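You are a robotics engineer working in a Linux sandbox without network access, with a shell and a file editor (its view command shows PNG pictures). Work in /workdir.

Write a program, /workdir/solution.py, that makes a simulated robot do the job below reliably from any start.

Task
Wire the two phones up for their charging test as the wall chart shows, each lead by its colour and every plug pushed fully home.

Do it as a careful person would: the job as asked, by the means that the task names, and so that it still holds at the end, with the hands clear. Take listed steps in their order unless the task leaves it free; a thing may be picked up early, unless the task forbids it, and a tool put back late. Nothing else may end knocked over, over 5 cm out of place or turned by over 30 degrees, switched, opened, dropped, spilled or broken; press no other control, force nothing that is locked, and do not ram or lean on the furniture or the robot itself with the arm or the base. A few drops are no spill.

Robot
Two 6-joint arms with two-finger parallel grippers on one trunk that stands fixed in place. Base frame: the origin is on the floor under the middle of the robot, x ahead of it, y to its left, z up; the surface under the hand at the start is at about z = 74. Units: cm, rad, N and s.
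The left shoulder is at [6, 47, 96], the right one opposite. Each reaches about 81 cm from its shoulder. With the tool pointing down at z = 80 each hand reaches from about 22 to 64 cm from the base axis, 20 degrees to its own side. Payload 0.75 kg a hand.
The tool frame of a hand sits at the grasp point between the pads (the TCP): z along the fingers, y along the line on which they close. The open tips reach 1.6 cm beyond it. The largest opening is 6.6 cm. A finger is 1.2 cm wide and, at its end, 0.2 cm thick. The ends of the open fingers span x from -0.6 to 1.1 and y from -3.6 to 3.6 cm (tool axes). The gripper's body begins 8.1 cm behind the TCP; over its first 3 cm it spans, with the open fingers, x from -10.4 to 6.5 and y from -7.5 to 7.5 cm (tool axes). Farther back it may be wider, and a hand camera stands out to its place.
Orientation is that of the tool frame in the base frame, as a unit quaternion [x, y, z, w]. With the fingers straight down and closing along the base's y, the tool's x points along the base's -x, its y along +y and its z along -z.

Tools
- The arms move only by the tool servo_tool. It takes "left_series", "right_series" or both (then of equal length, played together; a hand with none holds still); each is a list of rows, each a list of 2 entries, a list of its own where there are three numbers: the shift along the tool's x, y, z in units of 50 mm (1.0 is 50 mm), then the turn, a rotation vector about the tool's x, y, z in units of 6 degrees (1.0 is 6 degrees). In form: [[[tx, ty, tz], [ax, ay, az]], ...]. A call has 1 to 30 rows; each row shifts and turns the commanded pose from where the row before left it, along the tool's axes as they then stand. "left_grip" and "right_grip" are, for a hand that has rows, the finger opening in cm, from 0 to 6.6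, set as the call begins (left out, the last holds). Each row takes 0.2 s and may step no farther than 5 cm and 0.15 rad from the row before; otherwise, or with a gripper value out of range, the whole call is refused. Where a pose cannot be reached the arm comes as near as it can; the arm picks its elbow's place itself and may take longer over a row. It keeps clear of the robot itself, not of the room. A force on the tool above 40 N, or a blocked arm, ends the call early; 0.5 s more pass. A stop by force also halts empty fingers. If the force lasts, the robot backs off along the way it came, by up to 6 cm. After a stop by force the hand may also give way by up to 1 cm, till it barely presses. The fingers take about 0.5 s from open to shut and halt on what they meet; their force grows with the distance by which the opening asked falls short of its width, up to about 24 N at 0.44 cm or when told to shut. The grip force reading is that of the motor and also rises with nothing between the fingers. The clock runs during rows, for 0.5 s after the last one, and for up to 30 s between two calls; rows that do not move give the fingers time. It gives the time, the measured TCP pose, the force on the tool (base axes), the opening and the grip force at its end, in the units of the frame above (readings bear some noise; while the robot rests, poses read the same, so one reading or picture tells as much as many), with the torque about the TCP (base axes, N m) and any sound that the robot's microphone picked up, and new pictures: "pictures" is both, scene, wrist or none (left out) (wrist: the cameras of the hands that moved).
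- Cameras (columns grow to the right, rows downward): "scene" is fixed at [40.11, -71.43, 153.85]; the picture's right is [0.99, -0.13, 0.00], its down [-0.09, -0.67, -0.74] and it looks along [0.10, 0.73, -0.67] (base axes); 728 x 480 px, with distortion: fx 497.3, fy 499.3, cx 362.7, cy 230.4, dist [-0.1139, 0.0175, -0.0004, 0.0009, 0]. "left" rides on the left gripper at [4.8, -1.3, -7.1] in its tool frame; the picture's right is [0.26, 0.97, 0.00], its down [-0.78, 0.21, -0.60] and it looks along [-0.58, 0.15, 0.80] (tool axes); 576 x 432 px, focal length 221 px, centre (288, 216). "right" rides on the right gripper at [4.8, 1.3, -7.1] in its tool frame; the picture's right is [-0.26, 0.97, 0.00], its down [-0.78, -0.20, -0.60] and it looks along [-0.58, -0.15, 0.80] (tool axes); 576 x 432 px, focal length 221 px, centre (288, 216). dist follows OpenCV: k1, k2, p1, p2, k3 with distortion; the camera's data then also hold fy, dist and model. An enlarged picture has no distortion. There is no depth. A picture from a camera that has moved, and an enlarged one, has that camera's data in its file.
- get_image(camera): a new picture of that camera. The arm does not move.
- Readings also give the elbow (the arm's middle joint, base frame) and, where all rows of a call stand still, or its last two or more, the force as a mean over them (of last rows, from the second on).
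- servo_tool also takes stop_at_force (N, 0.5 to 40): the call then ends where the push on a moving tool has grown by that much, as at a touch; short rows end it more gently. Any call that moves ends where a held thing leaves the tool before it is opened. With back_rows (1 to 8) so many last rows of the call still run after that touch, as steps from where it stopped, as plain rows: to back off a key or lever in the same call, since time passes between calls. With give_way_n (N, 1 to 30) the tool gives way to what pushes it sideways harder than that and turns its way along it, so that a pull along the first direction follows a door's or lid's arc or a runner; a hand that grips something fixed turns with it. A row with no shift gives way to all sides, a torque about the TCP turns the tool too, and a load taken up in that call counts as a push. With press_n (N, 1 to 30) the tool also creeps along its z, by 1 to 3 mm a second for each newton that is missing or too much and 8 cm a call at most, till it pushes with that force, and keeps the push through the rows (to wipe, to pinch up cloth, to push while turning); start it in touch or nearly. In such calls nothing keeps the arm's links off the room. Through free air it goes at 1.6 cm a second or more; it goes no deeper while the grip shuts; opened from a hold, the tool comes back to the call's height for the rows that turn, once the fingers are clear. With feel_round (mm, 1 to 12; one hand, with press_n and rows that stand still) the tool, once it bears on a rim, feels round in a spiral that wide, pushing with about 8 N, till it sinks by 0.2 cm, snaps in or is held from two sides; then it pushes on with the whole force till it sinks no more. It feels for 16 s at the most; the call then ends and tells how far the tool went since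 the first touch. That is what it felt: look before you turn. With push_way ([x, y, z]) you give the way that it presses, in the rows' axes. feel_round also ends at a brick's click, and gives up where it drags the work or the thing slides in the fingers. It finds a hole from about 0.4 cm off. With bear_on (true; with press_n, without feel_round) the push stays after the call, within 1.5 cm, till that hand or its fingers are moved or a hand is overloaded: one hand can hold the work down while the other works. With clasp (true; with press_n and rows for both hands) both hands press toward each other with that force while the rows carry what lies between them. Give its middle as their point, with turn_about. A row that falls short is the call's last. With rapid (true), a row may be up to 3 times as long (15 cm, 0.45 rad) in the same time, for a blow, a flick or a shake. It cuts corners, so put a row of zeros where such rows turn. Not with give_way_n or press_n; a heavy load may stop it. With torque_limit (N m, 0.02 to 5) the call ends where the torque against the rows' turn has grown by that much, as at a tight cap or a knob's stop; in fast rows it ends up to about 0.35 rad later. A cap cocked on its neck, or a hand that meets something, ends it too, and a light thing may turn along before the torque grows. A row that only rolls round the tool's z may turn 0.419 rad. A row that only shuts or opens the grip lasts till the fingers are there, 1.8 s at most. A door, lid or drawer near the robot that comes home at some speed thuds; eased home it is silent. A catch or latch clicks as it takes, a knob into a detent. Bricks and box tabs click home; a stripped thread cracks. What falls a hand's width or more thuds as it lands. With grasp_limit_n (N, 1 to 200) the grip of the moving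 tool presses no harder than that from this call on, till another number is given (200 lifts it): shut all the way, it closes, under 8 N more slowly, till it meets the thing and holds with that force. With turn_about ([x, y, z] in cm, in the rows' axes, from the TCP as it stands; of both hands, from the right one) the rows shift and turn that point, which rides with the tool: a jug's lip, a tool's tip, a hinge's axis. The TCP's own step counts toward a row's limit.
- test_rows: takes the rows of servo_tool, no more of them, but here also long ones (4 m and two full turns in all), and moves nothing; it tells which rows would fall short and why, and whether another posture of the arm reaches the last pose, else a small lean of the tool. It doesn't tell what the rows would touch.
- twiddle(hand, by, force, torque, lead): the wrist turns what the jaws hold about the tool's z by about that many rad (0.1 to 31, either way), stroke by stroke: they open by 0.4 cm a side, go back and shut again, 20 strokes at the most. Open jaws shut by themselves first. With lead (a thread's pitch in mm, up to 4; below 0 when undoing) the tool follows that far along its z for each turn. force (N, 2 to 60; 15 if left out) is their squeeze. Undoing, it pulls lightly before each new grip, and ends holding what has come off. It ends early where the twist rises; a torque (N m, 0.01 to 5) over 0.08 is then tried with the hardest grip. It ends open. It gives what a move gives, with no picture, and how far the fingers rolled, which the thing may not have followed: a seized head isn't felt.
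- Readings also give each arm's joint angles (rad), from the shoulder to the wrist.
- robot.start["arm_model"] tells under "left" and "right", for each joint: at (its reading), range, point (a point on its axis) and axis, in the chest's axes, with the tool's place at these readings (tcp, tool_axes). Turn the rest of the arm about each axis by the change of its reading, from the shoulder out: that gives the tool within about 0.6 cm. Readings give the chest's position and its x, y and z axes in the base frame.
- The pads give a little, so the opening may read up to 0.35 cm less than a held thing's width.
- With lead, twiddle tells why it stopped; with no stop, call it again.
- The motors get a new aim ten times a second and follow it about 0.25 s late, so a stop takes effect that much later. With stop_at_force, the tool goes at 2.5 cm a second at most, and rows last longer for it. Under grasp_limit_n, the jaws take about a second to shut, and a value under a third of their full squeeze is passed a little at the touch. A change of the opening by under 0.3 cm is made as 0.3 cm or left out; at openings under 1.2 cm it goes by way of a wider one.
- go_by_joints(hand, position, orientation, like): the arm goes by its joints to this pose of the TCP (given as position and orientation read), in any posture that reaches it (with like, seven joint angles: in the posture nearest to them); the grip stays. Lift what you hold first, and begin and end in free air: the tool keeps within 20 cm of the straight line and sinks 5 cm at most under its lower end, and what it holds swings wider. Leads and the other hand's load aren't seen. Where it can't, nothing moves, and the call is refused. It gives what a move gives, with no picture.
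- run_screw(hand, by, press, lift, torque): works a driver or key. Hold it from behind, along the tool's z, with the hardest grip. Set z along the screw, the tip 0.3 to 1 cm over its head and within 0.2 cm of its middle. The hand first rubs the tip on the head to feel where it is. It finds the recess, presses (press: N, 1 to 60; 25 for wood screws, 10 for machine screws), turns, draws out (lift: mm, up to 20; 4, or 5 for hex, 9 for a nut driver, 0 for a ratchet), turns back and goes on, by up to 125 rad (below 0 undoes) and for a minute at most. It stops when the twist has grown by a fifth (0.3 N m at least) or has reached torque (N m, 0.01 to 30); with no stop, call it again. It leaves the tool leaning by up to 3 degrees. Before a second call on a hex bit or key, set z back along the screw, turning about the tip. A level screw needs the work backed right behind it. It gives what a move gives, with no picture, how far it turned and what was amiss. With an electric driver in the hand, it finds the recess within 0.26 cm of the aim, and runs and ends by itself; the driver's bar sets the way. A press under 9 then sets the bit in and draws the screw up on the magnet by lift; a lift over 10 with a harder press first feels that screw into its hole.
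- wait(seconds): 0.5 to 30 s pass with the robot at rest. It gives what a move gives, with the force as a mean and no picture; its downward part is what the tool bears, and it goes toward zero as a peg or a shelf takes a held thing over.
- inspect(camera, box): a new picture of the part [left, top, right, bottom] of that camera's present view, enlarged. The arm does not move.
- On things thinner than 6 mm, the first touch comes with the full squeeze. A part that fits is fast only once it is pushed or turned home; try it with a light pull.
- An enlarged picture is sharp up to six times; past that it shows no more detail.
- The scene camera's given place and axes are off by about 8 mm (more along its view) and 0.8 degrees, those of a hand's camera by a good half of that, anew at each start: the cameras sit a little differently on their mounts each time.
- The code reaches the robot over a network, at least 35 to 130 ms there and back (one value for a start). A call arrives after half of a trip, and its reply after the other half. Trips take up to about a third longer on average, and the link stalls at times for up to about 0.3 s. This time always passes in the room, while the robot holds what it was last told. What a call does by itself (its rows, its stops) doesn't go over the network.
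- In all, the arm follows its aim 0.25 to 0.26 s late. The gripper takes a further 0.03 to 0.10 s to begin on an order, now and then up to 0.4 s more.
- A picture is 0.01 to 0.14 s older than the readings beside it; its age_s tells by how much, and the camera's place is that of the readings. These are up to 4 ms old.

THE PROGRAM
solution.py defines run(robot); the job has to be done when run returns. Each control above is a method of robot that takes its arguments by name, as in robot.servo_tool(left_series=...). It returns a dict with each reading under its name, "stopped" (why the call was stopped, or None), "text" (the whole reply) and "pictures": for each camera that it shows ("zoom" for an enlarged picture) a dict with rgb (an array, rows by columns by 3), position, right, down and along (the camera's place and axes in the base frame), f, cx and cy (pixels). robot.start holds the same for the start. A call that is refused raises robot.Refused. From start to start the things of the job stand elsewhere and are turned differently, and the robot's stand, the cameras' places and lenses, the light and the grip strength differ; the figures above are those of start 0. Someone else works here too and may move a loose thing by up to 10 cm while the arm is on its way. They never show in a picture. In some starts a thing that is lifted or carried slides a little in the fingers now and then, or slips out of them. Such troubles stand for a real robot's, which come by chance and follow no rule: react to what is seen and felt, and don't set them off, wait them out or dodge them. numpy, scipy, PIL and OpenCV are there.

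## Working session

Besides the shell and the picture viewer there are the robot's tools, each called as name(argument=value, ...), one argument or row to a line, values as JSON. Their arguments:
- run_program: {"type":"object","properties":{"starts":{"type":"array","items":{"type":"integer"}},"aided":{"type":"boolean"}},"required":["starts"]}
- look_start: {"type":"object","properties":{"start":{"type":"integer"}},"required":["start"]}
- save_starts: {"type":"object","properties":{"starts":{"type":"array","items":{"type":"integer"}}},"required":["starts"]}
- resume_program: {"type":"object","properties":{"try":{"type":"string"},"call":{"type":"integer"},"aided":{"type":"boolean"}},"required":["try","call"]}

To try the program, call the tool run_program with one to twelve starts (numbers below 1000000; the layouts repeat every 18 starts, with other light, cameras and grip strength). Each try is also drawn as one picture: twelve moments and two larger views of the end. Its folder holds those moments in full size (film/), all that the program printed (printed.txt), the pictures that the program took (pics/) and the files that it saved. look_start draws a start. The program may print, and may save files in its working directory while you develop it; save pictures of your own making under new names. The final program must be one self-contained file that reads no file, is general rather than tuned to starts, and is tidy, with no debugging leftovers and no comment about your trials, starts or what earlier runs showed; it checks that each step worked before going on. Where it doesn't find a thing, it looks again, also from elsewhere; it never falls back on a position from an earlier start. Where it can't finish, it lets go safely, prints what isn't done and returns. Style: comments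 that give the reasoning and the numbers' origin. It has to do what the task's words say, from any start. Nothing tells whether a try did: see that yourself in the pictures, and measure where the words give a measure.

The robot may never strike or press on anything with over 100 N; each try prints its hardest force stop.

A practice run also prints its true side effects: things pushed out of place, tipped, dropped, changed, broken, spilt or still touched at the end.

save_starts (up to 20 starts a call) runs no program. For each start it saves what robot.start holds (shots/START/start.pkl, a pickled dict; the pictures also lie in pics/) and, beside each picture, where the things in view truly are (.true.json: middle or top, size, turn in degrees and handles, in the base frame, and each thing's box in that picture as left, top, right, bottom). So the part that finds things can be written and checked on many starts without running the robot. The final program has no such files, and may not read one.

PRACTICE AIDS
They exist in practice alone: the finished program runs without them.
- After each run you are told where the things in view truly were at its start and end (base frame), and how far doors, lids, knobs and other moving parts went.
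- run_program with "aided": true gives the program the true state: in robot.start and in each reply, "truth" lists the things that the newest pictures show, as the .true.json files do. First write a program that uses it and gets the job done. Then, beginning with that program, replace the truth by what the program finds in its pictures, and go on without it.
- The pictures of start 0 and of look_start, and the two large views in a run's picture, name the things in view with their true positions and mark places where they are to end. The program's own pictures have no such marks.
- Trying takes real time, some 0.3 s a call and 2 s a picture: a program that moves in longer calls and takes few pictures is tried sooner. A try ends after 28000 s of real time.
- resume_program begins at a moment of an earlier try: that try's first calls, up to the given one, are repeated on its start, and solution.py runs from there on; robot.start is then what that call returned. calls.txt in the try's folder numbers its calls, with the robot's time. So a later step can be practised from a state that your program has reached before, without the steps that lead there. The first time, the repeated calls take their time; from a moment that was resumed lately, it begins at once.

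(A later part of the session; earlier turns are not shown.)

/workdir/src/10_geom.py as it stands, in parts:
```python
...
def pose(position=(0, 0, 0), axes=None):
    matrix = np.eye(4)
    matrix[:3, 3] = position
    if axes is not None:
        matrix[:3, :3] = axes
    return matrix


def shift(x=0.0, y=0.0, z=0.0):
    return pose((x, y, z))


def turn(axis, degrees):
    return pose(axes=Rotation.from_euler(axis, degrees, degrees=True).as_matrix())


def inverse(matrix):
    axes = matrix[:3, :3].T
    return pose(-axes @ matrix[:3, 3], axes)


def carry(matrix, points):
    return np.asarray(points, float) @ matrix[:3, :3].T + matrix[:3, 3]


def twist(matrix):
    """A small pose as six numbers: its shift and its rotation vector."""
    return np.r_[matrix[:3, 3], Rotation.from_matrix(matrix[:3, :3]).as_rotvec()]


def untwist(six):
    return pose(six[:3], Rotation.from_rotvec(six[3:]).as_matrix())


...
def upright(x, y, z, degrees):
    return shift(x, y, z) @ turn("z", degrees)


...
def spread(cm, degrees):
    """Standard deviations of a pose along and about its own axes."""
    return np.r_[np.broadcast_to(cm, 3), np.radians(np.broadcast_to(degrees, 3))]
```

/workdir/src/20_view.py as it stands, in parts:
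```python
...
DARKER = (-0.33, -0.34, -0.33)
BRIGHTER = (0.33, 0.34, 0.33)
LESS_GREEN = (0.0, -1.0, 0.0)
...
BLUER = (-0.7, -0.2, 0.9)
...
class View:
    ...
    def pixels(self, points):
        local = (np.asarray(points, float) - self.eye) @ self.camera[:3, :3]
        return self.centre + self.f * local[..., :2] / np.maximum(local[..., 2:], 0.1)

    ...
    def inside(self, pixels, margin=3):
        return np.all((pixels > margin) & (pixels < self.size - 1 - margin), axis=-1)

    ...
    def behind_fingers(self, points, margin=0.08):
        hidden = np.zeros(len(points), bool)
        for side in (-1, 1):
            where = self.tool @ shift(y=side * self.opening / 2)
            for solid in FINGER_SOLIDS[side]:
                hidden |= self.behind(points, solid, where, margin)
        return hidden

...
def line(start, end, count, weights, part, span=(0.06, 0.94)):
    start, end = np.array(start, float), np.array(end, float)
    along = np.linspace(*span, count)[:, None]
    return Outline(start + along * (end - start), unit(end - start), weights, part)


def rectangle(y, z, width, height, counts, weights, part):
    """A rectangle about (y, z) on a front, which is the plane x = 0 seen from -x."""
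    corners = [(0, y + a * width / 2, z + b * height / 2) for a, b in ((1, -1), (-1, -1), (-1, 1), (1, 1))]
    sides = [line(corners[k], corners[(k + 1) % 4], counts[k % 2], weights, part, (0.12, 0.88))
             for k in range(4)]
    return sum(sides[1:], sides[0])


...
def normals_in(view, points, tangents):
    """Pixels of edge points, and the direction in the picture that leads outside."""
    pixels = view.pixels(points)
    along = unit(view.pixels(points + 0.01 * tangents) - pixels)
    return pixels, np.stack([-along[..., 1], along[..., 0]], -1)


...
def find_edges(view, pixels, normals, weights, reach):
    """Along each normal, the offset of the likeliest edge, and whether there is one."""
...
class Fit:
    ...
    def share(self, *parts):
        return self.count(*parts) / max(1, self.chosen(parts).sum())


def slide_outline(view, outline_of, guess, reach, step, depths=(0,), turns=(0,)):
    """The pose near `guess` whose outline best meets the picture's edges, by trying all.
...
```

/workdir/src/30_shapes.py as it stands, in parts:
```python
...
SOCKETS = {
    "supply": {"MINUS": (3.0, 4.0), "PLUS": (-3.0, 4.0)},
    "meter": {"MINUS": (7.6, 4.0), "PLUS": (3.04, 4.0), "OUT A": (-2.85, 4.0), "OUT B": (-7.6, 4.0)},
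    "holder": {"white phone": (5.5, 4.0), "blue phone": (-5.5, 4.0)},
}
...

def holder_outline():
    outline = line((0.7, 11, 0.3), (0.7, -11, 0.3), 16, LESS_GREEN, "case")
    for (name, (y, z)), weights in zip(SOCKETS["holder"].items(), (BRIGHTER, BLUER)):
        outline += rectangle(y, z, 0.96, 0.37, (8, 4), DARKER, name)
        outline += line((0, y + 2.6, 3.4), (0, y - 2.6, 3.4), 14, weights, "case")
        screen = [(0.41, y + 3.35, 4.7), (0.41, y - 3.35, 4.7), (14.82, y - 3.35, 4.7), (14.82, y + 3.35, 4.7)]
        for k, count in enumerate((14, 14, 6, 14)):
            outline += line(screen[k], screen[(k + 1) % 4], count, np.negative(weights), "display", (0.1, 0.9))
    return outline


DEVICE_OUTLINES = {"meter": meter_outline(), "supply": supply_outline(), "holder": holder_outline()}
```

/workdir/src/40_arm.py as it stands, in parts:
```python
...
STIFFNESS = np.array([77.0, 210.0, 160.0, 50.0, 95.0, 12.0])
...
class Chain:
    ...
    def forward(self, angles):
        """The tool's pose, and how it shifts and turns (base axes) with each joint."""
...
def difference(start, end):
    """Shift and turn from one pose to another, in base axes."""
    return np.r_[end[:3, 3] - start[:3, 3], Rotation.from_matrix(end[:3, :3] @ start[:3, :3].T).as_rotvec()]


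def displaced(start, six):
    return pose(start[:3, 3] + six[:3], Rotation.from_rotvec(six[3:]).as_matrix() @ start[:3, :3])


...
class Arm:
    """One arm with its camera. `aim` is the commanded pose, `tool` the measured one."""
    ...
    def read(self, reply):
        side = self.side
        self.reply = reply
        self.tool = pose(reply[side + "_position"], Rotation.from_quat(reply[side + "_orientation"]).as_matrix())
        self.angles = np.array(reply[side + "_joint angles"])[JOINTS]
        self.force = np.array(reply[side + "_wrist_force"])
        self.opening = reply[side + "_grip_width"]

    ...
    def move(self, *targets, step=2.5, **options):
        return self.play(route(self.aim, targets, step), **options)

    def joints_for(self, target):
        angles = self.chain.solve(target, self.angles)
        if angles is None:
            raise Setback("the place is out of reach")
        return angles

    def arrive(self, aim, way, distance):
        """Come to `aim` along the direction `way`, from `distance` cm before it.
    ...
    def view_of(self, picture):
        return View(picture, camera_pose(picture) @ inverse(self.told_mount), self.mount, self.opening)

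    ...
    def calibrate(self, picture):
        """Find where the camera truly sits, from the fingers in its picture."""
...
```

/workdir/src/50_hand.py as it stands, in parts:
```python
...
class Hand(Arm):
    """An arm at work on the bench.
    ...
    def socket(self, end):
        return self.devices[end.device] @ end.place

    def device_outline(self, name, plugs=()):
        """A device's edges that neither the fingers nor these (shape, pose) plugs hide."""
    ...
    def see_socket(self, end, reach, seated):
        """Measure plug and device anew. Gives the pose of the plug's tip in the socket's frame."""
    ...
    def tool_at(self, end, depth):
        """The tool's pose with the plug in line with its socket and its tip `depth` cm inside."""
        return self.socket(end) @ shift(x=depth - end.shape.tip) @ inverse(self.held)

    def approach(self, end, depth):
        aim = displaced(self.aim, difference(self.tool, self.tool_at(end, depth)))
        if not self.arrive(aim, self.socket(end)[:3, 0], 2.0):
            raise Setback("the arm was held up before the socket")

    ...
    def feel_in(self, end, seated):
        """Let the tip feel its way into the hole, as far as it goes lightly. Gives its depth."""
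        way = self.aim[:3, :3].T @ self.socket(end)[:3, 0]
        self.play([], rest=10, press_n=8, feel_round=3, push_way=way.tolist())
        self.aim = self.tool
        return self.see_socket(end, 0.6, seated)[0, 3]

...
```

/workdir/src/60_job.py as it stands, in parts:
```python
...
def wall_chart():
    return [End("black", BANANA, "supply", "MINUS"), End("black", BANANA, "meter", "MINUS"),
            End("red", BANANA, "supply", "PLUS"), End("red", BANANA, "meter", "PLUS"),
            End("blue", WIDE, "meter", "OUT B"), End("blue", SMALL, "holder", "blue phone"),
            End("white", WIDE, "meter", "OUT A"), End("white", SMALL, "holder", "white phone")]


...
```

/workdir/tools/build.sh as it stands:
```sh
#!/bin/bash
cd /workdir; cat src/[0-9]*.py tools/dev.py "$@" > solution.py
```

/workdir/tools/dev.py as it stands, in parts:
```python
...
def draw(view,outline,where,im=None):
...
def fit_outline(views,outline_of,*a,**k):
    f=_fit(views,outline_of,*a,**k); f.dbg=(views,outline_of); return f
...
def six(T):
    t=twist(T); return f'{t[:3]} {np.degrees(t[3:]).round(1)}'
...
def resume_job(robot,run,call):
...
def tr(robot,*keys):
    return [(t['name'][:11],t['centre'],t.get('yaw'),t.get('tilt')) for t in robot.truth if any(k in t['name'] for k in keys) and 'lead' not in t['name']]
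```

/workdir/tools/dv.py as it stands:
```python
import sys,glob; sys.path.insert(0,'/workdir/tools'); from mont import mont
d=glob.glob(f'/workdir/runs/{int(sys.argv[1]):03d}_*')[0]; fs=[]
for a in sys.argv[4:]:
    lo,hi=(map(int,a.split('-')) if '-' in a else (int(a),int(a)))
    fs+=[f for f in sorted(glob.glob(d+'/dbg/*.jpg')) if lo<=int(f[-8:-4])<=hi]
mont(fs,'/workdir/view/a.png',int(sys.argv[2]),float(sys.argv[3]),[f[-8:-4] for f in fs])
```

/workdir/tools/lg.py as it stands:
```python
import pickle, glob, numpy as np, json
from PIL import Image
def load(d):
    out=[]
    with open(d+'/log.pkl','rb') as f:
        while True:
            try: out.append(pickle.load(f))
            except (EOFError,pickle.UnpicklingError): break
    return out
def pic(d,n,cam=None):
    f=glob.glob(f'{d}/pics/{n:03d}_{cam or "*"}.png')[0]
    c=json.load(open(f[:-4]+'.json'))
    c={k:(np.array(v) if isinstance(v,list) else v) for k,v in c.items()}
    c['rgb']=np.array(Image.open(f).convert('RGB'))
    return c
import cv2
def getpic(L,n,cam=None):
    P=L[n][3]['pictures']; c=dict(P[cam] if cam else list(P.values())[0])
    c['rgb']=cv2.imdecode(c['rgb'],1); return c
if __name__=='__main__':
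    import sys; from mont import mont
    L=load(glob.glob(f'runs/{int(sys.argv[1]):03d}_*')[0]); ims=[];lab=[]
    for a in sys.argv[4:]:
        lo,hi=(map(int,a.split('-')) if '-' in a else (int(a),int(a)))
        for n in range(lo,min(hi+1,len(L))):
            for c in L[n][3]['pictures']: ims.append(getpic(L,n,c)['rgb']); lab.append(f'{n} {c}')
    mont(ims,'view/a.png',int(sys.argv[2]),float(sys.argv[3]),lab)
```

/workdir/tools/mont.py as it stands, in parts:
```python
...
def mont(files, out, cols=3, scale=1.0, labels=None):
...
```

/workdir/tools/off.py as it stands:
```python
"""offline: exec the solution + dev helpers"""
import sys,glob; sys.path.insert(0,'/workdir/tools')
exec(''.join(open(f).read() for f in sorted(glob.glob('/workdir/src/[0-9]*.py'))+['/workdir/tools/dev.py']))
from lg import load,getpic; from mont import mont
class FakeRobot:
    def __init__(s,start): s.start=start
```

```bash
cd /workdir; cat > tools/exp7.py <<'E'
def wrench(h):
    return np.r_[h.reply.get(h.side+'_mean force',h.force),h.reply[h.side+'_torque']]
def bear(h,drag,point,force,gain=1.0,rest=3):
    angles=h.joints_for(h.aim); tool,rates=h.chain.forward(h.joints_for(h.tool)); rates=rates.copy(); rates[:3]/=100
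    miss=np.r_[force,np.cross((point-tool[:3,3])/100,force)]+wrench(h)-drag
    return h.move(h.chain.forward(angles+gain*rates.T@miss/STIFFNESS)[0],step=1.0,rest=rest)
def trial(robot,job,h,end,keys):
    h.approach(end,-0.7); drag=wrench(h); A=h.socket(end)[:3,:3]
    print('drag',A.T@drag[:3],drag[3:]); print(six(h.see_socket(end,.4,[])))
    h.approach(end,0.4); print(six(h.see_socket(end,.4,[])),A.T@(wrench(h)-drag)[:3],tr(robot,*keys))
    h.snapped=False
    print(h.feel_in(end,[]),tr(robot,*keys),h.snapped); start=h.tool
    for F in (2,4,6,8,10,12,13,14,15,16,17,18):
        ok=bear(h,drag,(h.tool@h.held)[:3,3],F*A[:,0])
        print(F,A.T@(h.tool[:3,3]-start[:3,3]),A.T@(wrench(h)-drag)[:3],(wrench(h)-drag)[3:],h.snapped)
        if F in(10,14,16) or h.snapped or not ok: print('   ',six(h.see_socket(end,.4,[])),tr(robot,*keys))
        if h.snapped or not ok: break
    print('   ',six(h.see_socket(end,.4,[])),tr(robot,*keys))
def run(robot):
    if robot.start['clock']<200:
        robot,job=resume_job(robot,13,85); trial(robot,job,job.hands[0],job.ends[2],('red','supply'))
    else:
        robot,job=resume_job(robot,13,264); trial(robot,job,job.hands[1],job.ends[7],('white s','holder'))
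E
tools/build.sh tools/exp7.py; grep -E "^(85|264) " runs/013_start0/calls.txt
```

```text
85 141.1 s inspect
264 430.6 s inspect
```

resume_program(
  try="013_start0",
  call=85,
  aided=true,
)

```text
start 0: the program ran to its end; ended at 161 s after 17 calls; force stops 0; side effects: ct red lead a is still touched; picture: runs/014_start0/film.png
truly, at the start (base frame, cm): red lead middle [30.4, 6.1, 74.3]; red banana plug middle [41.2, 12.4, 74.5], turned -79.0 degrees; red banana plug middle [42.8, 4.6, 74.5], turned -79.0 degrees; black lead middle [30.4, 30.5, 74.3]; black banana plug middle [42.8, 31.3, 74.5], turned -105.0 degrees; black banana plug middle [40.7, 23.6, 74.5], turned -105.0 degrees; blue lead middle [27.3, -7.2, 74.2]; blue wide usb plug middle [38.7, -3.1, 74.5], turned -90.0 degrees; blue small usb plug middle [38.8, -11.1, 74.4], turned -90.0 degrees; white lead middle [34.9, -19.7, 74.2]; white wide usb plug middle [46.7, -22.2, 74.5], turned -121.0 degrees; white small usb plug middle [42.6, -29.1, 74.4], turned -121.0 degrees; charge meter middle [58.0, 5.5, 78.8], turned -90.0 degrees; bench supply middle [60.4, 25.3, 81.5], turned -92.0 degrees; phone holder middle [61.3, -17.6, 76.3], turned -89.0 degrees
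truly, at the end (base frame, cm): red lead middle [35.9, 17.3, 75.2]; red banana plug middle [49.6, 22.8, 78.0], turned -93.0 degrees; red banana plug middle [43.1, 4.6, 74.5], turned -125.0 degrees; black lead middle [30.1, 28.4, 74.3]; black banana plug middle [42.8, 30.6, 74.5], turned -92.0 degrees; black banana plug middle [40.8, 23.4, 74.5], turned -95.0 degrees; blue lead middle [27.3, -7.2, 74.2]; blue wide usb plug middle [38.7, -3.1, 74.5], turned -90.0 degrees; blue small usb plug middle [38.8, -11.1, 74.4], turned -90.0 degrees; white lead middle [34.9, -19.7, 74.2]; white wide usb plug middle [46.7, -22.2, 74.5], turned -121.0 degrees; white small usb plug middle [42.6, -29.1, 74.4], turned -121.0 degrees; bench supply middle [60.4, 25.3, 81.5], turned -92.0 degrees; charge meter middle [58.7, 6.0, 78.8], turned -95.0 degrees; phone holder middle [61.3, -17.6, 76.3], turned -89.0 degrees; duct tape middle [75.0, 59.0, 76.4], turned -90.0 degrees
drag [-3.24  1.87  1.55] [ 0.02 -0.04  0.05]
[-0.71 -0.03 -0.02] [0.1 0.3 0.2]
[ 0.32  0.02 -0.01] [ 0.2 -0.2  0. ] [-0.16 -0.08  0.06] [('red banana ', [48.3, 22.8, 78.0], -92.0, 91), ('red banana ', [43.1, 4.6, 74.5], -123.0, 90), ('bench suppl', [60.4, 25.3, 81.5], -92.0, 0)]
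1.2309688035174757 [('red banana ', [49.1, 22.8, 78.0], -92.0, 91), ('red banana ', [43.1, 4.6, 74.5], -123.0, 90), ('bench suppl', [60.4, 25.3, 81.5], -92.0, 0)] False
2 [-0.02  0.01  0.01] [ 3.04 -1.79 -0.66] [-0.01 -0.07 -0.07] False
4 [-0.02 -0.01  0.01] [-2.49 -1.32 -3.53] [0.01 0.21 0.03] False
6 [ 0.   -0.02  0.  ] [-5.84 -0.12 -2.52] [0.08 0.23 0.1 ] False
8 [ 0.02 -0.01 -0.  ] [-6.25 -0.42 -0.18] [-0.02  0.16 -0.03] False
10 [ 0.04 -0.01 -0.  ] [-9.48  0.15  0.44] [0.09 0.16 0.09] False
    [ 1.27  0.05 -0.08] [-0.3  0.2  0.4] [('red banana ', [49.2, 22.8, 78.0], -92.0, 91), ('red banana ', [43.1, 4.6, 74.5], -123.0, 90), ('bench suppl', [60.4, 25.3, 81.5], -92.0, 0)]
12 [ 0.08 -0.    0.02] [-11.97   0.2   -1.69] [ 0.07  0.24 -0.05] False
13 [0.12 0.   0.01] [-12.77   0.21   1.27] [-0.01  0.24 -0.03] False
14 [0.43 0.06 0.01] [-8.47 -1.87 -3.72] [0.05 0.32 0.  ] True
    [ 1.68  0.09 -0.03] [-0.4 -0.2  0. ] [('red banana ', [49.6, 22.8, 78.0], -93.0, 90), ('red banana ', [43.1, 4.6, 74.5], -125.0, 90), ('bench suppl', [60.4, 25.3, 81.5], -92.0, 0)]
    [ 1.69  0.1  -0.04] [-0.5 -0.2  0.1] [('red banana ', [49.6, 22.8, 78.0], -93.0, 90), ('red banana ', [43.1, 4.6, 74.5], -125.0, 90), ('bench suppl', [60.4, 25.3, 81.5], -92.0, 0)]
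```

resume_program(
  try="013_start0",
  call=264,
  aided=true,
)

```text
start 0: the program ran to its end; ended at 472 s after 22 calls; force stops 0; side effects: ct white lead b is still touched; picture: runs/015_start0/film.png
truly, at the start (base frame, cm): red lead middle [30.4, 6.1, 74.3]; red banana plug middle [41.2, 12.4, 74.5], turned -79.0 degrees; red banana plug middle [42.8, 4.6, 74.5], turned -79.0 degrees; black lead middle [30.4, 30.5, 74.3]; black banana plug middle [42.8, 31.3, 74.5], turned -105.0 degrees; black banana plug middle [40.7, 23.6, 74.5], turned -105.0 degrees; blue lead middle [27.3, -7.2, 74.2]; blue wide usb plug middle [38.7, -3.1, 74.5], turned -90.0 degrees; blue small usb plug middle [38.8, -11.1, 74.4], turned -90.0 degrees; white lead middle [34.9, -19.7, 74.2]; white wide usb plug middle [46.7, -22.2, 74.5], turned -121.0 degrees; white small usb plug middle [42.6, -29.1, 74.4], turned -121.0 degrees; charge meter middle [58.0, 5.5, 78.8], turned -90.0 degrees; bench supply middle [60.4, 25.3, 81.5], turned -92.0 degrees; phone holder middle [61.3, -17.6, 76.3], turned -89.0 degrees
truly, at the end (base frame, cm): red lead middle [33.6, 12.5, 74.3]; red banana plug middle [47.3, 15.9, 74.5], turned -92.0 degrees; red banana plug middle [43.0, 5.1, 74.5], turned -100.0 degrees; black lead middle [30.1, 28.4, 74.3]; black banana plug middle [42.8, 30.6, 74.5], turned -92.0 degrees; black banana plug middle [40.8, 23.4, 74.5], turned -95.0 degrees; blue lead middle [24.2, -2.1, 74.2]; blue wide usb plug middle [37.3, -3.0, 74.5], turned -103.0 degrees; blue small usb plug middle [33.1, -5.3, 74.4], turned -84.0 degrees; white lead middle [40.0, -10.6, 75.4]; white wide usb plug middle [44.4, -19.1, 74.5], turned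 -165.0 degrees; white small usb plug middle [51.8, -10.9, 78.4], turned -88.0 degrees; phone holder middle [61.4, -17.6, 76.3], turned -90.0 degrees; charge meter middle [60.0, 6.7, 78.8], turned -100.0 degrees; bench supply middle [60.3, 25.3, 81.5], turned -92.0 degrees
drag [-4.43 -3.82  1.25] [ 0.03 -0.04 -0.01]
[-0.59  0.05  0.14] [-0.2 -0.2  0.2]
[0.29 0.05 0.02] [0.2 0.4 0.6] [-0.24  0.08 -0.1 ] [('white small', [51.3, -12.1, 78.3], -89.0, 88), ('phone holde', [61.3, -17.6, 76.3], -89.0, 0)]
0.5659828746127952 [('white small', [51.7, -11.8, 78.2], -88.0, 88), ('phone holde', [61.4, -17.6, 76.3], -89.0, 0)] False
2 [-0.02  0.52  0.03] [ 1.03  2.01 -2.33] [-0.1   0.12 -0.12] False
4 [-0.02  0.68  0.1 ] [-1.85  0.26 -0.78] [0.   0.12 0.  ] False
6 [-0.01  0.71  0.12] [-5.35  0.27 -0.29] [-0.21  0.15 -0.1 ] False
8 [0.01 0.73 0.11] [-7.2   0.22  0.1 ] [-0.12  0.14 -0.15] False
10 [0.02 0.73 0.13] [-10.39  -0.06  -0.71] [-0.04  0.13  0.05] False
    [0.6  0.59 0.03] [0.8 1.3 3.2] [('white small', [51.7, -11.0, 78.3], -88.0, 88), ('phone holde', [61.4, -17.6, 76.3], -89.0, 0)]
12 [0.01 0.74 0.13] [-12.12   0.99  -0.24] [-0.06  0.34 -0.07] False
13 [0.01 0.76 0.13] [-13.13   0.18   0.63] [-0.01  0.32 -0.02] False
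14 [0.01 0.76 0.15] [-14.84  -1.24  -0.06] [-0.07  0.26  0.02] False
    [0.7  0.53 0.03] [0.8 1.2 3. ] [('white small', [51.7, -11.0, 78.4], -88.0, 88), ('phone holde', [61.4, -17.6, 76.3], -89.0, 0)]
15 [0.01 0.78 0.15] [-13.51   1.33   0.48] [-0.08  0.29  0.01] False
16 [0.02 0.78 0.16] [-16.65  -0.33  -0.37] [-0.02  0.32 -0.12] False
    [0.62 0.59 0.07] [0.7 1.2 3.8] [('white small', [51.7, -11.0, 78.4], -88.0, 88), ('phone holde', [61.4, -17.6, 76.3], -89.0, 0)]
17 [0.03 0.8  0.17] [-16.56  -0.55   0.69] [-0.11  0.24 -0.09] False
18 [0.09 0.82 0.23] [-17.18   1.35  -1.14] [0.   0.26 0.01] False
    [0.52 0.59 0.17] [1.  1.2 3.7] [('white small', [51.8, -10.9, 78.4], -88.0, 88), ('phone holde', [61.4, -17.6, 76.3], -90.0, 0)]
```

```bash
cd /workdir
cat tools/holderm.py | head -50; python3 tools/dv.py 13 2 1.15 255 258 260 264
```

```text
exec(open('/workdir/tools/off.py').read())
import ef
L=load('runs/009_start0'); arm=Arm(FakeRobot(dict(L[0][3],pictures={'right':getpic(L,0,'right')})),'right'); arm.calibrate(getpic(L,0,'right'))
ns=list(range(2,21,2)); pics=[getpic(L,n) for n in ns]; views=[arm.view_of(p) for p in pics]
dev=upright(61.3,-17.6,74,1)@shift(-7.6)
# manual points: port centres, screen front corners (approx), base corners
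man={2:[('pw',388,206),('pb',208,257),('btl',465,162),('btr',140,255),('bbl',462,155),('swb',362,354),('sbb',238,382)],
4:[('pb',203,258),('btl',487,149),('bbl',483,140),('swb',362,333),('sbb',236,359)],
6:[('pw',312,249),('swi',190,322),('swo',474,256)],8:[('pw',319,260),('swi',170,342),('swo',519,270)],
10:[('pw',418,224),('btr',62,208),('swi',340,249),('sbi',256,249)],12:[('pb',311,252),('btr',109,234),('sbo',192,323),('sbi',470,259)],
14:[('pb',319,258),('sbo',174,345),('sbi',516,267)],16:[('pb',332,242),('btr',126,196),('sbo',222,296),('sbi',443,252)],
18:[('pw',331,244),('btl',484,130),('swi',222,300),('swo',444,253)],20:[('swi',332,131),('swo',448,91),('sbo',151,194),('sbi',247,158),('swb',364,310),('sbb',247,341)]}
def pts(g):
    c,s,zt=g['cy'],g['hw']-g['si'],g['zt']
    return dict(pw=(0,c,4),pb=(0,-c,4),btl=(g['bx'],11,g['bz']),btr=(g['bx'],-11,g['bz']),bbl=(g['bx'],11,.2),swi=(.5,c-s+.15,zt),swo=(.5,c+s-.15,zt),sbi=(.5,-c+s-.15,zt),sbo=(.5,-c-s+.15,zt),swb=(g['L']-.5,c-s+.15,zt),sbb=(g['L']-.5,-c-s+.15,zt))
g=dict(cy=5.5,hw=3.7,si=.35,zt=4.65,zb=3.35,bx=.6,bz=1.2,b0=.2,L=15.2,pw=.96,ph=.39,zp=4.,sf=.35)
from scipy.optimize import least_squares
fr=['cy','hw','bx','bz','zt']
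def res(x):
    gg=dict(g,**dict(zip(fr,x))); P=pts(gg); out=[]
    for k,(n,v) in enumerate(zip(ns,views)):
        e=x[len(fr)+6:][6*k:][:6]; w=dev@untwist(x[len(fr):][:6])@untwist(e)
        out+=list((v.pixels(carry(w,[P[m[0]] for m in man[n]]))-[m[1:] for m in man[n]]).ravel()/2)+list(e/spread(.4,1))
    return np.array(out)
x=least_squares(res,np.r_[[g[k] for k in fr],np.zeros(66)],loss='soft_l1').x; g.update(zip(fr,x)); print(g,x[len(fr):][:6])
poses=[]
for k,v in enumerate(views):
    t=twist(inverse(v.camera)@dev@untwist(x[len(fr):][:6])@untwist(x[len(fr)+6:][6*k:][:6])); poses.append(np.r_[t[3:],t[:3]])
def model(g,eye,g0,k):
    E=[]
    for c in (g['cy'],-g['cy']):
        s=g['hw']-g['si']; zt=g['zt']
        E+=[ef.rectE(c-g['pw']/2,c+g['pw']/2,g['zp']-g['ph']/2,g['zp']+g['ph']/2,n=(8,4)),ef.seg((0,c-2.5,g['zb']),(0,c+2.5,g['zb']),12),
            ef.seg((g['sf'],c-2.5,zt),(g['sf'],c+2.5,zt),12),ef.seg((g['L']-g['sf'],c-2.5,zt),(g['L']-g['sf'],c+2.5,zt),8)]
        for a in(-1,1): E+=[ef.seg((1,c+a*s,zt),(14,c+a*s,zt),16)]
    E+=[ef.seg((g['bx'],-11,g['b0']),(g['bx'],11,g['b0']),25),ef.seg((g['bx'],11,g['b0']),(g['bx'],11,g['bz']),4),ef.seg((g['bx'],-11,g['b0']),(g['bx'],-11,g['bz']),4)]
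    P=np.vstack([e[0] for e in E]);T=np.vstack([e[1] for e in E])
    if g0 is not None: return (P,)
    t=poses[k]; w=views[k].camera@untwist(np.r_[t[3:],t[:3]])
    return P,T,np.zeros_like(P),~views[k].behind_fingers(carry(w,P),.15)
p0=[p.copy() for p in poses]
g,ps,ims=ef.bundle(model,g,list(enumerate(pics)),poses,['cy','hw','zt','zb','bx','b0','pw','ph','sf','L'],ranges=(6,4,2.5,2),prior=lambda gg,p:((p-p0)*[20,20,20,1,1,1]).ravel())
print({k:round(v,3) for k,v in g.items()}); mont(ims,'view/a.png',3,1,list(map(str,ns)))
for p,v in zip(ps,views): print(six(v.camera@untwist(np.r_[p[3:],p[:3]])))
```

View /workdir/view/a.png

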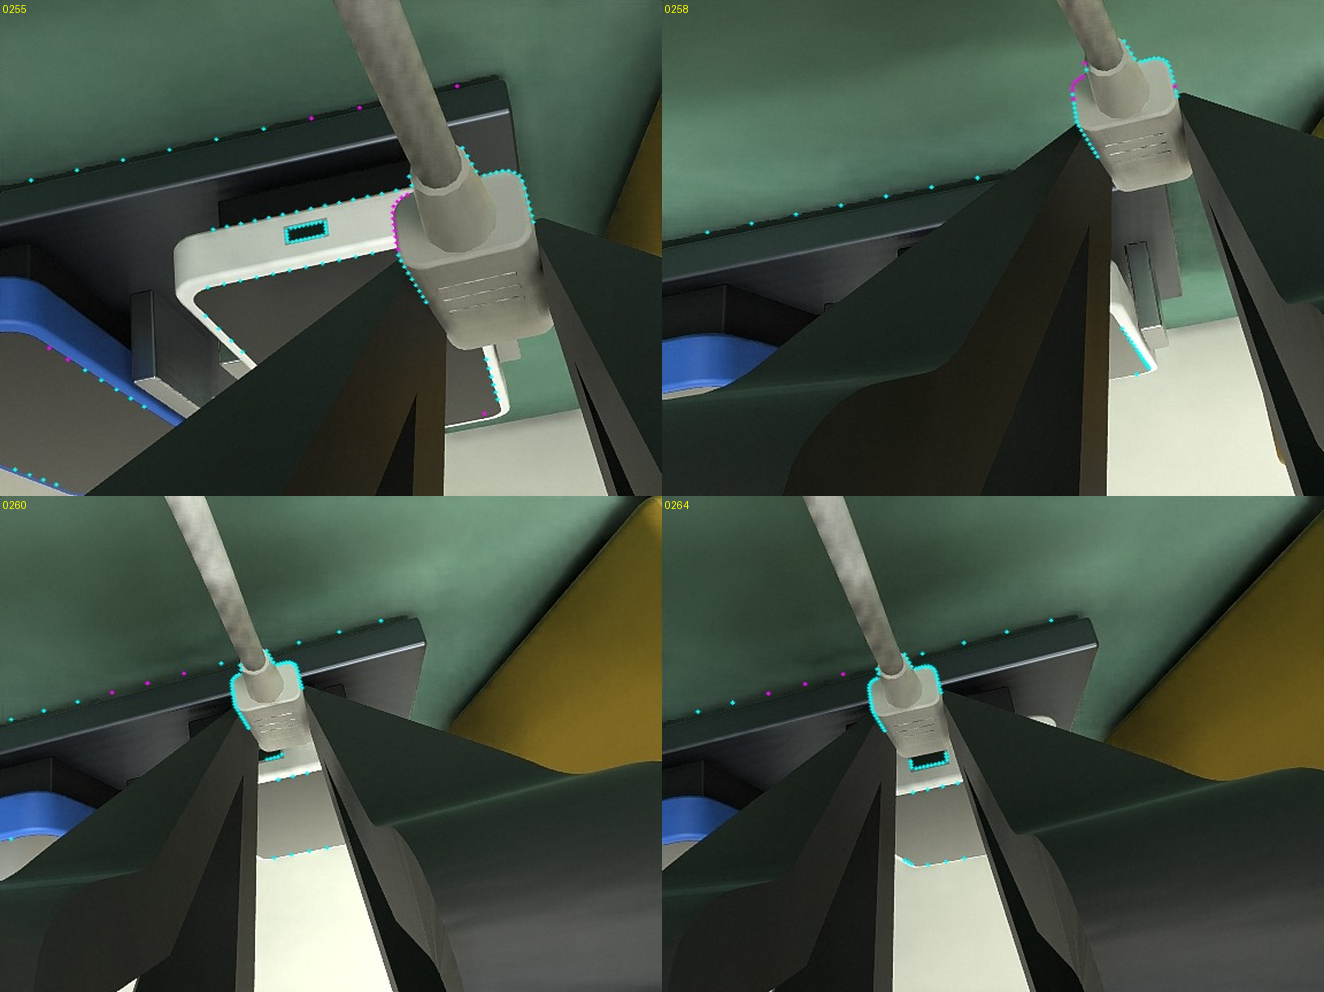

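```bash
cd /workdir; python3 - <<'E'
exec(open('/workdir/tools/off.py').read())
L=load('runs/009_start0')
ims=[getpic(L,n)['rgb'] for n in (2,6,10,12,16,18)]
mont(ims,'view/a.png',3,0.8,list('abcdef'))
E
```

```text
(no output)
```

View /workdir/view/a.png

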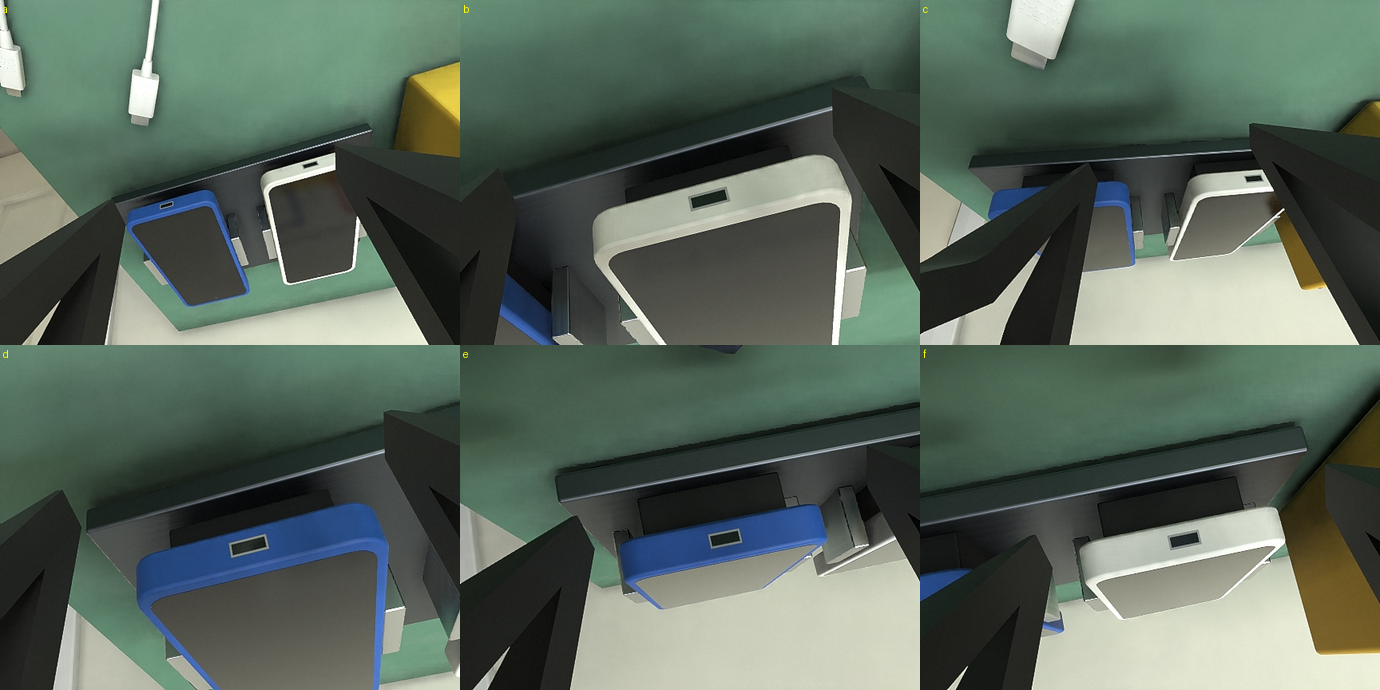

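```bash
cd /workdir; cat > tools/bundle.py <<'E'
exec(open('/workdir/tools/off.py').read())
from scipy.optimize import least_squares
def state_at(run,call):
    f=open(glob.glob(f'/workdir/runs/{run:03d}_*')[0]+'/states.pkl','rb')
    while True:
        n,hs,homes=pickle.load(f)
        if n==call: return hs
def bundle(make,g,free,items,spans=(5,3,2.5,2.5)):
    """items: (view, pose, hidden_fn(view, world points))"""
    poses=[i[1] for i in items]
    for span in spans:
        M=[]
        o=make(g)
        for (v,_,hid),w in zip(items,poses):
            P=carry(w,o.points); px,nr=normals_in(v,P,o.tangents@w[:3,:3].T); ok=v.inside(px)&~hid(v,P)
            off,found=find_edges(v,px[ok],nr[ok],o.weights[ok],span); idx=np.flatnonzero(ok)[found]
            M.append((idx,(px[ok]+off[:,None]*nr[ok])[found],nr[ok][found]))
        def res(x):
            oo=make(dict(g,**dict(zip(free,x)))); out=[]
            for k,((v,w0,_),w,(idx,t,nr)) in enumerate(zip(items,poses,M)):
                ww=w@untwist(x[len(free)+6*k:][:6]); out+=[np.sum((v.pixels(carry(ww,oo.points[idx]))-t)*nr,1),twist(inverse(w0)@ww)/spread(1.5,3)]
            return np.concatenate(out)
        r=least_squares(res,np.r_[[g[k] for k in free],np.zeros(6*len(items))],loss='cauchy',f_scale=.6,max_nfev=12); x=r.x
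        g=dict(g,**dict(zip(free,x))); poses=[w@untwist(x[len(free)+6*k:][:6]) for k,w in enumerate(poses)]
    sd=np.sqrt(np.diag(np.linalg.pinv(r.jac.T@r.jac)))[:len(free)]*.5
    print({k:f'{g[k]:.3f}+-{s:.3f}' for k,s in zip(free,sd)},'med',np.median(np.abs(r.fun)))
    o=make(g); ims=[draw(v,o[~hid(v,carry(w,o.points))],w) for (v,_,hid),w in zip(items,poses)]
    return g,poses,ims
E
cat > tools/holderm2.py <<'E'
exec(open('/workdir/tools/bundle.py').read())
L=load('runs/009_start0'); arm=Arm(FakeRobot(dict(L[0][3],pictures={'right':getpic(L,0,'right')})),'right'); arm.calibrate(getpic(L,0,'right'))
dev=upright(61.3,-17.6,74,1)@shift(-7.6); items=[]
hidf=lambda v,P:v.behind_fingers(P,.15)
H=Hand(FakeRobot(dict(L[0][3],pictures={'right':getpic(L,0,'right')})),'right'); H.mount=arm.mount
for n in range(2,21,2):
    H.opening=L[n-1][3]['right_grip_width']; v=H.view_of(getpic(L,n)); fn=H.device_outline('holder')
    s=slide_outline(v,fn,shift(1.3,.2,.7)@dev,2,.12,np.linspace(-2,2,7),(-3,0,3)); f=fit_outline([v],fn,s,spread(1.5,4),.4); print(n,six(f.pose),round(f.share(),2))
    items.append((v,f.pose,hidf))
def make(g):
    o=line((g['bx'],11,g['bz']),(g['bx'],-11,g['bz']),30,BRIGHTER,'bevel')
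    o+=line((8,g['bw'],g['bt']),(g['bx'],g['bw'],g['bt']),10,LESS_GREEN,'side')+line((g['bx'],-g['bw'],g['bt']),(8,-g['bw'],g['bt']),10,LESS_GREEN,'side')
    for y,weights in ((g['cy'],BRIGHTER),(-g['cy'],BLUER)):
        o+=rectangle(y,4,g['pw'],g['ph'],(8,4),DARKER,'p')
        o+=line((0,y+2.6,g['zb']),(0,y-2.6,g['zb']),14,weights,'case')
        s,zt=g['s'],g['zt']
        sc=[(g['sf'],y+s,zt),(g['sf'],y-s,zt),(g['sb'],y-s,zt),(g['sb'],y+s,zt)]
        for k,c in enumerate((14,14,6,14)): o+=line(sc[k],sc[(k+1)%4],c,np.negative(weights),'d',(.1,.9))
    return o
g=dict(bx=.7,bz=1.15,bw=11,bt=1.2,cy=5.5,pw=.96,ph=.37,zb=3.4,s=3.35,zt=4.7,sf=.41,sb=14.82)
g,poses,ims=bundle(make,g,['bx','bz','bt','cy','pw','ph','zb','s','zt','sf','sb'],items,(9,6,4,2.5,2.5))
for p in poses: print(six(p))
mont(ims[:6],'view/a.png',3,0.8,list('abcdef'))
E
python3 tools/holderm2.py
```

```text
2 [ 54.1  -17.64  74.29] [-1.5 -1.   3. ] 1.0
4 [ 53.88 -17.42  74.25] [-1.4 -0.8  3.3] 0.99
6 [ 53.95 -17.43  74.31] [-1.5 -1.   3.2] 0.89
8 [ 53.89 -17.38  74.3 ] [-1.6 -1.   3.2] 0.89
10 [ 53.6  -17.32  74.12] [-1.6 -0.8  3.5] 0.96
12 [ 53.52 -17.43  74.  ] [-1.5 -0.8  3.4] 0.91
14 [ 53.46 -17.34  73.99] [-1.5 -0.7  3.5] 0.9
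16 [ 52.96 -16.81  73.99] [-1.2 -0.3  3.8] 0.86
18 [ 53.52 -16.88  74.35] [-1.3 -0.8  3.7] 0.88
20 [ 54.04 -18.18  73.94] [-1.7 -0.8  2.3] 0.71
{'bx': '0.630+-0.014', 'bz': '1.295+-0.013', 'bt': '1.349+-0.031', 'cy': '5.552+-0.015', 'pw': '0.965+-0.004', 'ph': '0.360+-0.003', 'zb': '3.401+-0.003', 's': '3.372+-0.009', 'zt': '4.718+-0.005', 'sf': '0.433+-0.008', 'sb': '14.858+-0.053'} med 0.12421600053007018
[ 54.27 -17.65  74.1 ] [-1.4 -1.2  3. ]
[ 54.   -17.43  74.14] [-1.3 -0.9  3.3]
[ 54.12 -17.49  74.21] [-1.6 -1.4  3.2]
[ 54.01 -17.44  74.24] [-1.6 -1.3  3.2]
[ 53.71 -17.3   74.04] [-1.6 -0.8  3.5]
[ 53.64 -17.39  73.9 ] [-1.5 -1.   3.4]
[ 53.56 -17.29  73.92] [-1.5 -0.9  3.5]
[ 53.12 -16.74  73.94] [-1.4 -0.4  3.8]
[ 53.69 -16.91  74.32] [-1.5 -0.9  3.7]
[ 54.14 -18.17  73.69] [-1.2 -1.5  2.4]
```

View /workdir/view/a.png

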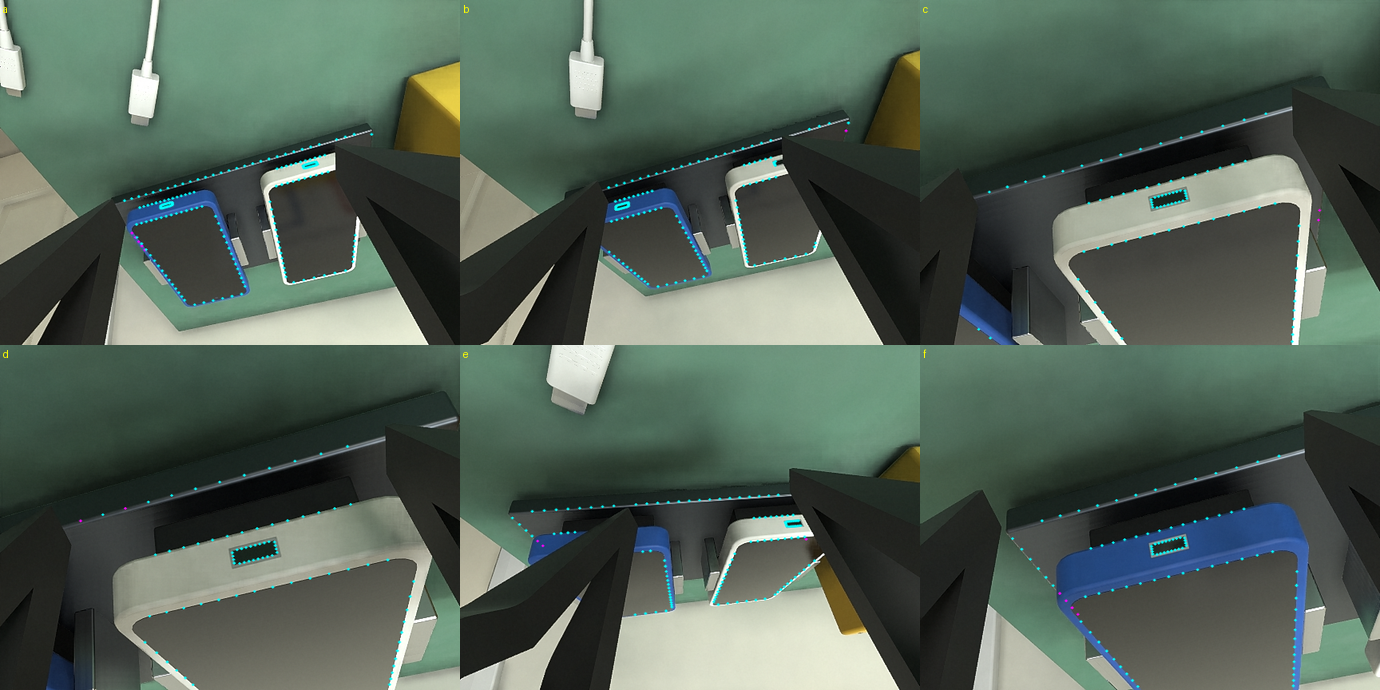

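```bash
cd /workdir; python3 - <<'E'
s=open('/workdir/src/30_shapes.py').read()
a=s.index('def holder_outline'); b=s.index('DEVICE_OUTLINES =')
s=s[:a]+'''def holder_outline():
    # The base is taken at the shine on its top edge: its foot is lost in its shadow.
    outline = line((0.63, 10.9, 1.32), (0.63, -10.9, 1.32), 30, BRIGHTER, "case")
    outline += line((3.4, 10.9, 1.37), (0.7, 10.9, 1.37), 6, LESS_GREEN, "case")
    outline += line((0.7, -10.9, 1.37), (3.4, -10.9, 1.37), 6, LESS_GREEN, "case")
    for (name, (y, z)), weights in zip(SOCKETS["holder"].items(), (BRIGHTER, BLUER)):
        outline += rectangle(y, z, 0.96, 0.36, (8, 4), DARKER, name)
        outline += line((0, y + 2.6, 3.41), (0, y - 2.6, 3.41), 14, weights, "case")
        screen = [(0.43, y + 3.34, 4.71), (0.43, y - 3.34, 4.71), (14.75, y - 3.34, 4.71), (14.75, y + 3.34, 4.71)]
        for k, count in enumerate((14, 14, 8, 14)):
            outline += line(screen[k], screen[(k + 1) % 4], count, np.negative(weights), "display", (0.1, 0.9))
    return outline


'''+s[b:]
open('/workdir/src/30_shapes.py','w').write(s)
E
cat > tools/t_tip.py <<'E'
exec(open('/workdir/tools/bundle.py').read())
def redo(run,side,endi,calls,reaches,key):
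    L=load(glob.glob(f'/workdir/runs/{run:03d}_*')[0]); st=dict(L[0][3],pictures={s:getpic(L,0,s) for s in('left','right')})
    class R(FakeRobot):
        def inspect(s,**k): return {'pictures':{'zoom':getpic(L,s.n)}}
        def get_image(s,**k): return {'pictures':{side:getpic(L,s.n)}}
    r=R(st); h=Hand(r,side); e=wall_chart()[endi]; i=side=='right'; first=True
    for n,reach in zip(calls,reaches):
        s=state_at(run,n-1)[i]; dv,held=h.devices,h.held; h.__dict__.update(s)
        if not first: h.devices,h.held=dv,held
        first=False; r.n=n; tip=h.see_socket(e,reach,[])
        T={t['name']:t for t in L[n][3]['truth'] if key(t)}
        pl=[t for k,t in T.items() if 'plug' in k][0]; dv=[t for k,t in T.items() if 'plug' not in k][0]
        D=upright(*dv['centre'][:2],74,dv['yaw']+90)@shift({'holder':-7.6,'meter':-7}[e.device])@e.place
        P=upright(*pl['centre'],pl['yaw']+90)@turn('y',pl['tilt']-90)@shift((e.shape.length+.9+e.shape.tip)/2)
        print(n,six(tip),'true',six(inverse(D)@P))
os=__import__('os'); os.makedirs('/tmp/rp',exist_ok=True); os.chdir('/tmp/rp')
if __name__=='__main__':
    redo(13,'right',7,(255,258,260,262,264,267),(2.5,1,.4,.4,.4,.6),lambda t:'white small' in t['name'] or 'holder' in t['name'])
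    redo(13,'left',4,(168,171,173,179),(2.5,1,.4,.6),lambda t:'blue wide' in t['name'] or 'meter' in t['name'])
E
python3 tools/t_tip.py
```

```text
255 [-7.74  4.46  7.  ] [0.4 1.2 3.9] true [-7.86  4.34  7.07] [ 0.1 -2.   4. ]
258 [-6.3   5.33  0.38] [0.3 1.8 5. ] true [-5.95  5.14  0.17] [ 0.1 -2.   5. ]
260 [-1.32  0.89  0.4 ] [-0.   0.9 -0.7] true [-1.42  0.86  0.57] [-0. -2. -1.]
262 [-1.04  0.06  0.41] [ 0.6  0.2 -0.2] true [-1.13  0.05  0.43] [-0. -1. -1.]
264 [-1.21  0.18  0.18] [-0.5  0.5 -0.9] true [-1.43  0.16  0.33] [-0. -1. -1.]
267 [ 0.38  0.06 -0.06] [0.2 1.5 5.4] true [0.37 0.07 0.17] [ 0.1 -2.   5. ]
168 [-4.97  0.49  5.48] [1.2 1.2 0.3] true [-4.93  0.7   5.58] [ 0. -2. -0.]
171 [-2.71  0.18 -0.25] [-0.4 -0.  -1.3] true [-2.68  0.26 -0.26] [-0. -1.  0.]
173 [-0.8  -0.04 -0.08] [0.1 0.8 0.3] true [-0.7   0.11 -0.06] [ 0. -1.  1.]
179 [ 0.01 -0.54  0.22] [ 0.8  1.4 -3.3] true [-0.04 -0.39  0.38] [-0.1 -2.  -4. ]
```

```bash
cd /workdir
cat > tools/exp8.py <<'E'
def wrench(h):
    return np.r_[h.reply.get(h.side+'_mean force',h.force),h.reply[h.side+'_torque']]
def bear(h,drag,point,force,gain=1.0,rest=3):
    angles=h.joints_for(h.aim); tool,rates=h.chain.forward(h.joints_for(h.tool)); rates=rates.copy(); rates[:3]/=100
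    miss=np.r_[force,np.cross((point-tool[:3,3])/100,force)]+wrench(h)-drag
    return h.move(h.chain.forward(angles+gain*rates.T@miss/STIFFNESS)[0],step=1.0,rest=rest)
def tipof(h,end): return (inverse(h.socket(end))@h.tool@h.held@shift(x=end.shape.tip))[:3,3]
def trial(robot,job,h,end,keys):
    for k in range(2):
        h.approach(end,-0.6); t=h.see_socket(end,.4,[])
    print(six(t),tr(robot,*keys))
    A=h.socket(end)[:3,:3]; lag=difference(h.tool,h.aim); drag=wrench(h); good=None
    def peck(o):
        aim=displaced(pose(A@(0,*o))@h.tool_at(end,0.6),lag); h.arrive(aim,A[:,0],2.0)
        t=tipof(h,end); print(o,t,(A.T@(wrench(h)-drag)[:3]).round(1)); return t
    for o in [(0,0),(0,0),(0,.08),(0,-.08),(0,.16),(0,-.16),(0,.24),(0,-.24),(.08,0),(-.08,0),(.16,0),(-.16,0),(.24,0),(-.24,0),(.5,0),(0,0),(0,0)]:
        t=peck(o)
        if good is None or t[0]>good[0]: good=(t[0],o)
    t=peck(good[1]); print(six(h.see_socket(end,.3,[])),tr(robot,*keys)); start=h.tool; h.snapped=False
    for F in (3,5,6,7,8,9,10,11,12,13,14,16):
        ok=bear(h,drag,(h.tool@h.held)[:3,3],F*A[:,0])
        print(F,A.T@(h.tool[:3,3]-start[:3,3]),A.T@(wrench(h)-drag)[:3],h.snapped)
        if h.snapped or not ok or (A.T@(h.tool[:3,3]-start[:3,3]))[0]>1: break
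    print('   ',six(h.see_socket(end,.4,[])),tr(robot,*keys))
def run(robot):
    if robot.start['clock']<400:
        robot,job=resume_job(robot,13,173); trial(robot,job,job.hands[0],job.ends[4],('blue w','meter'))
    else:
        robot,job=resume_job(robot,13,264); trial(robot,job,job.hands[1],job.ends[7],('white s','holder'))
E
tools/build.sh tools/exp8.py; grep -E "^(173) " runs/013_start0/calls.txt
```

```text
173 278.1 s inspect
```

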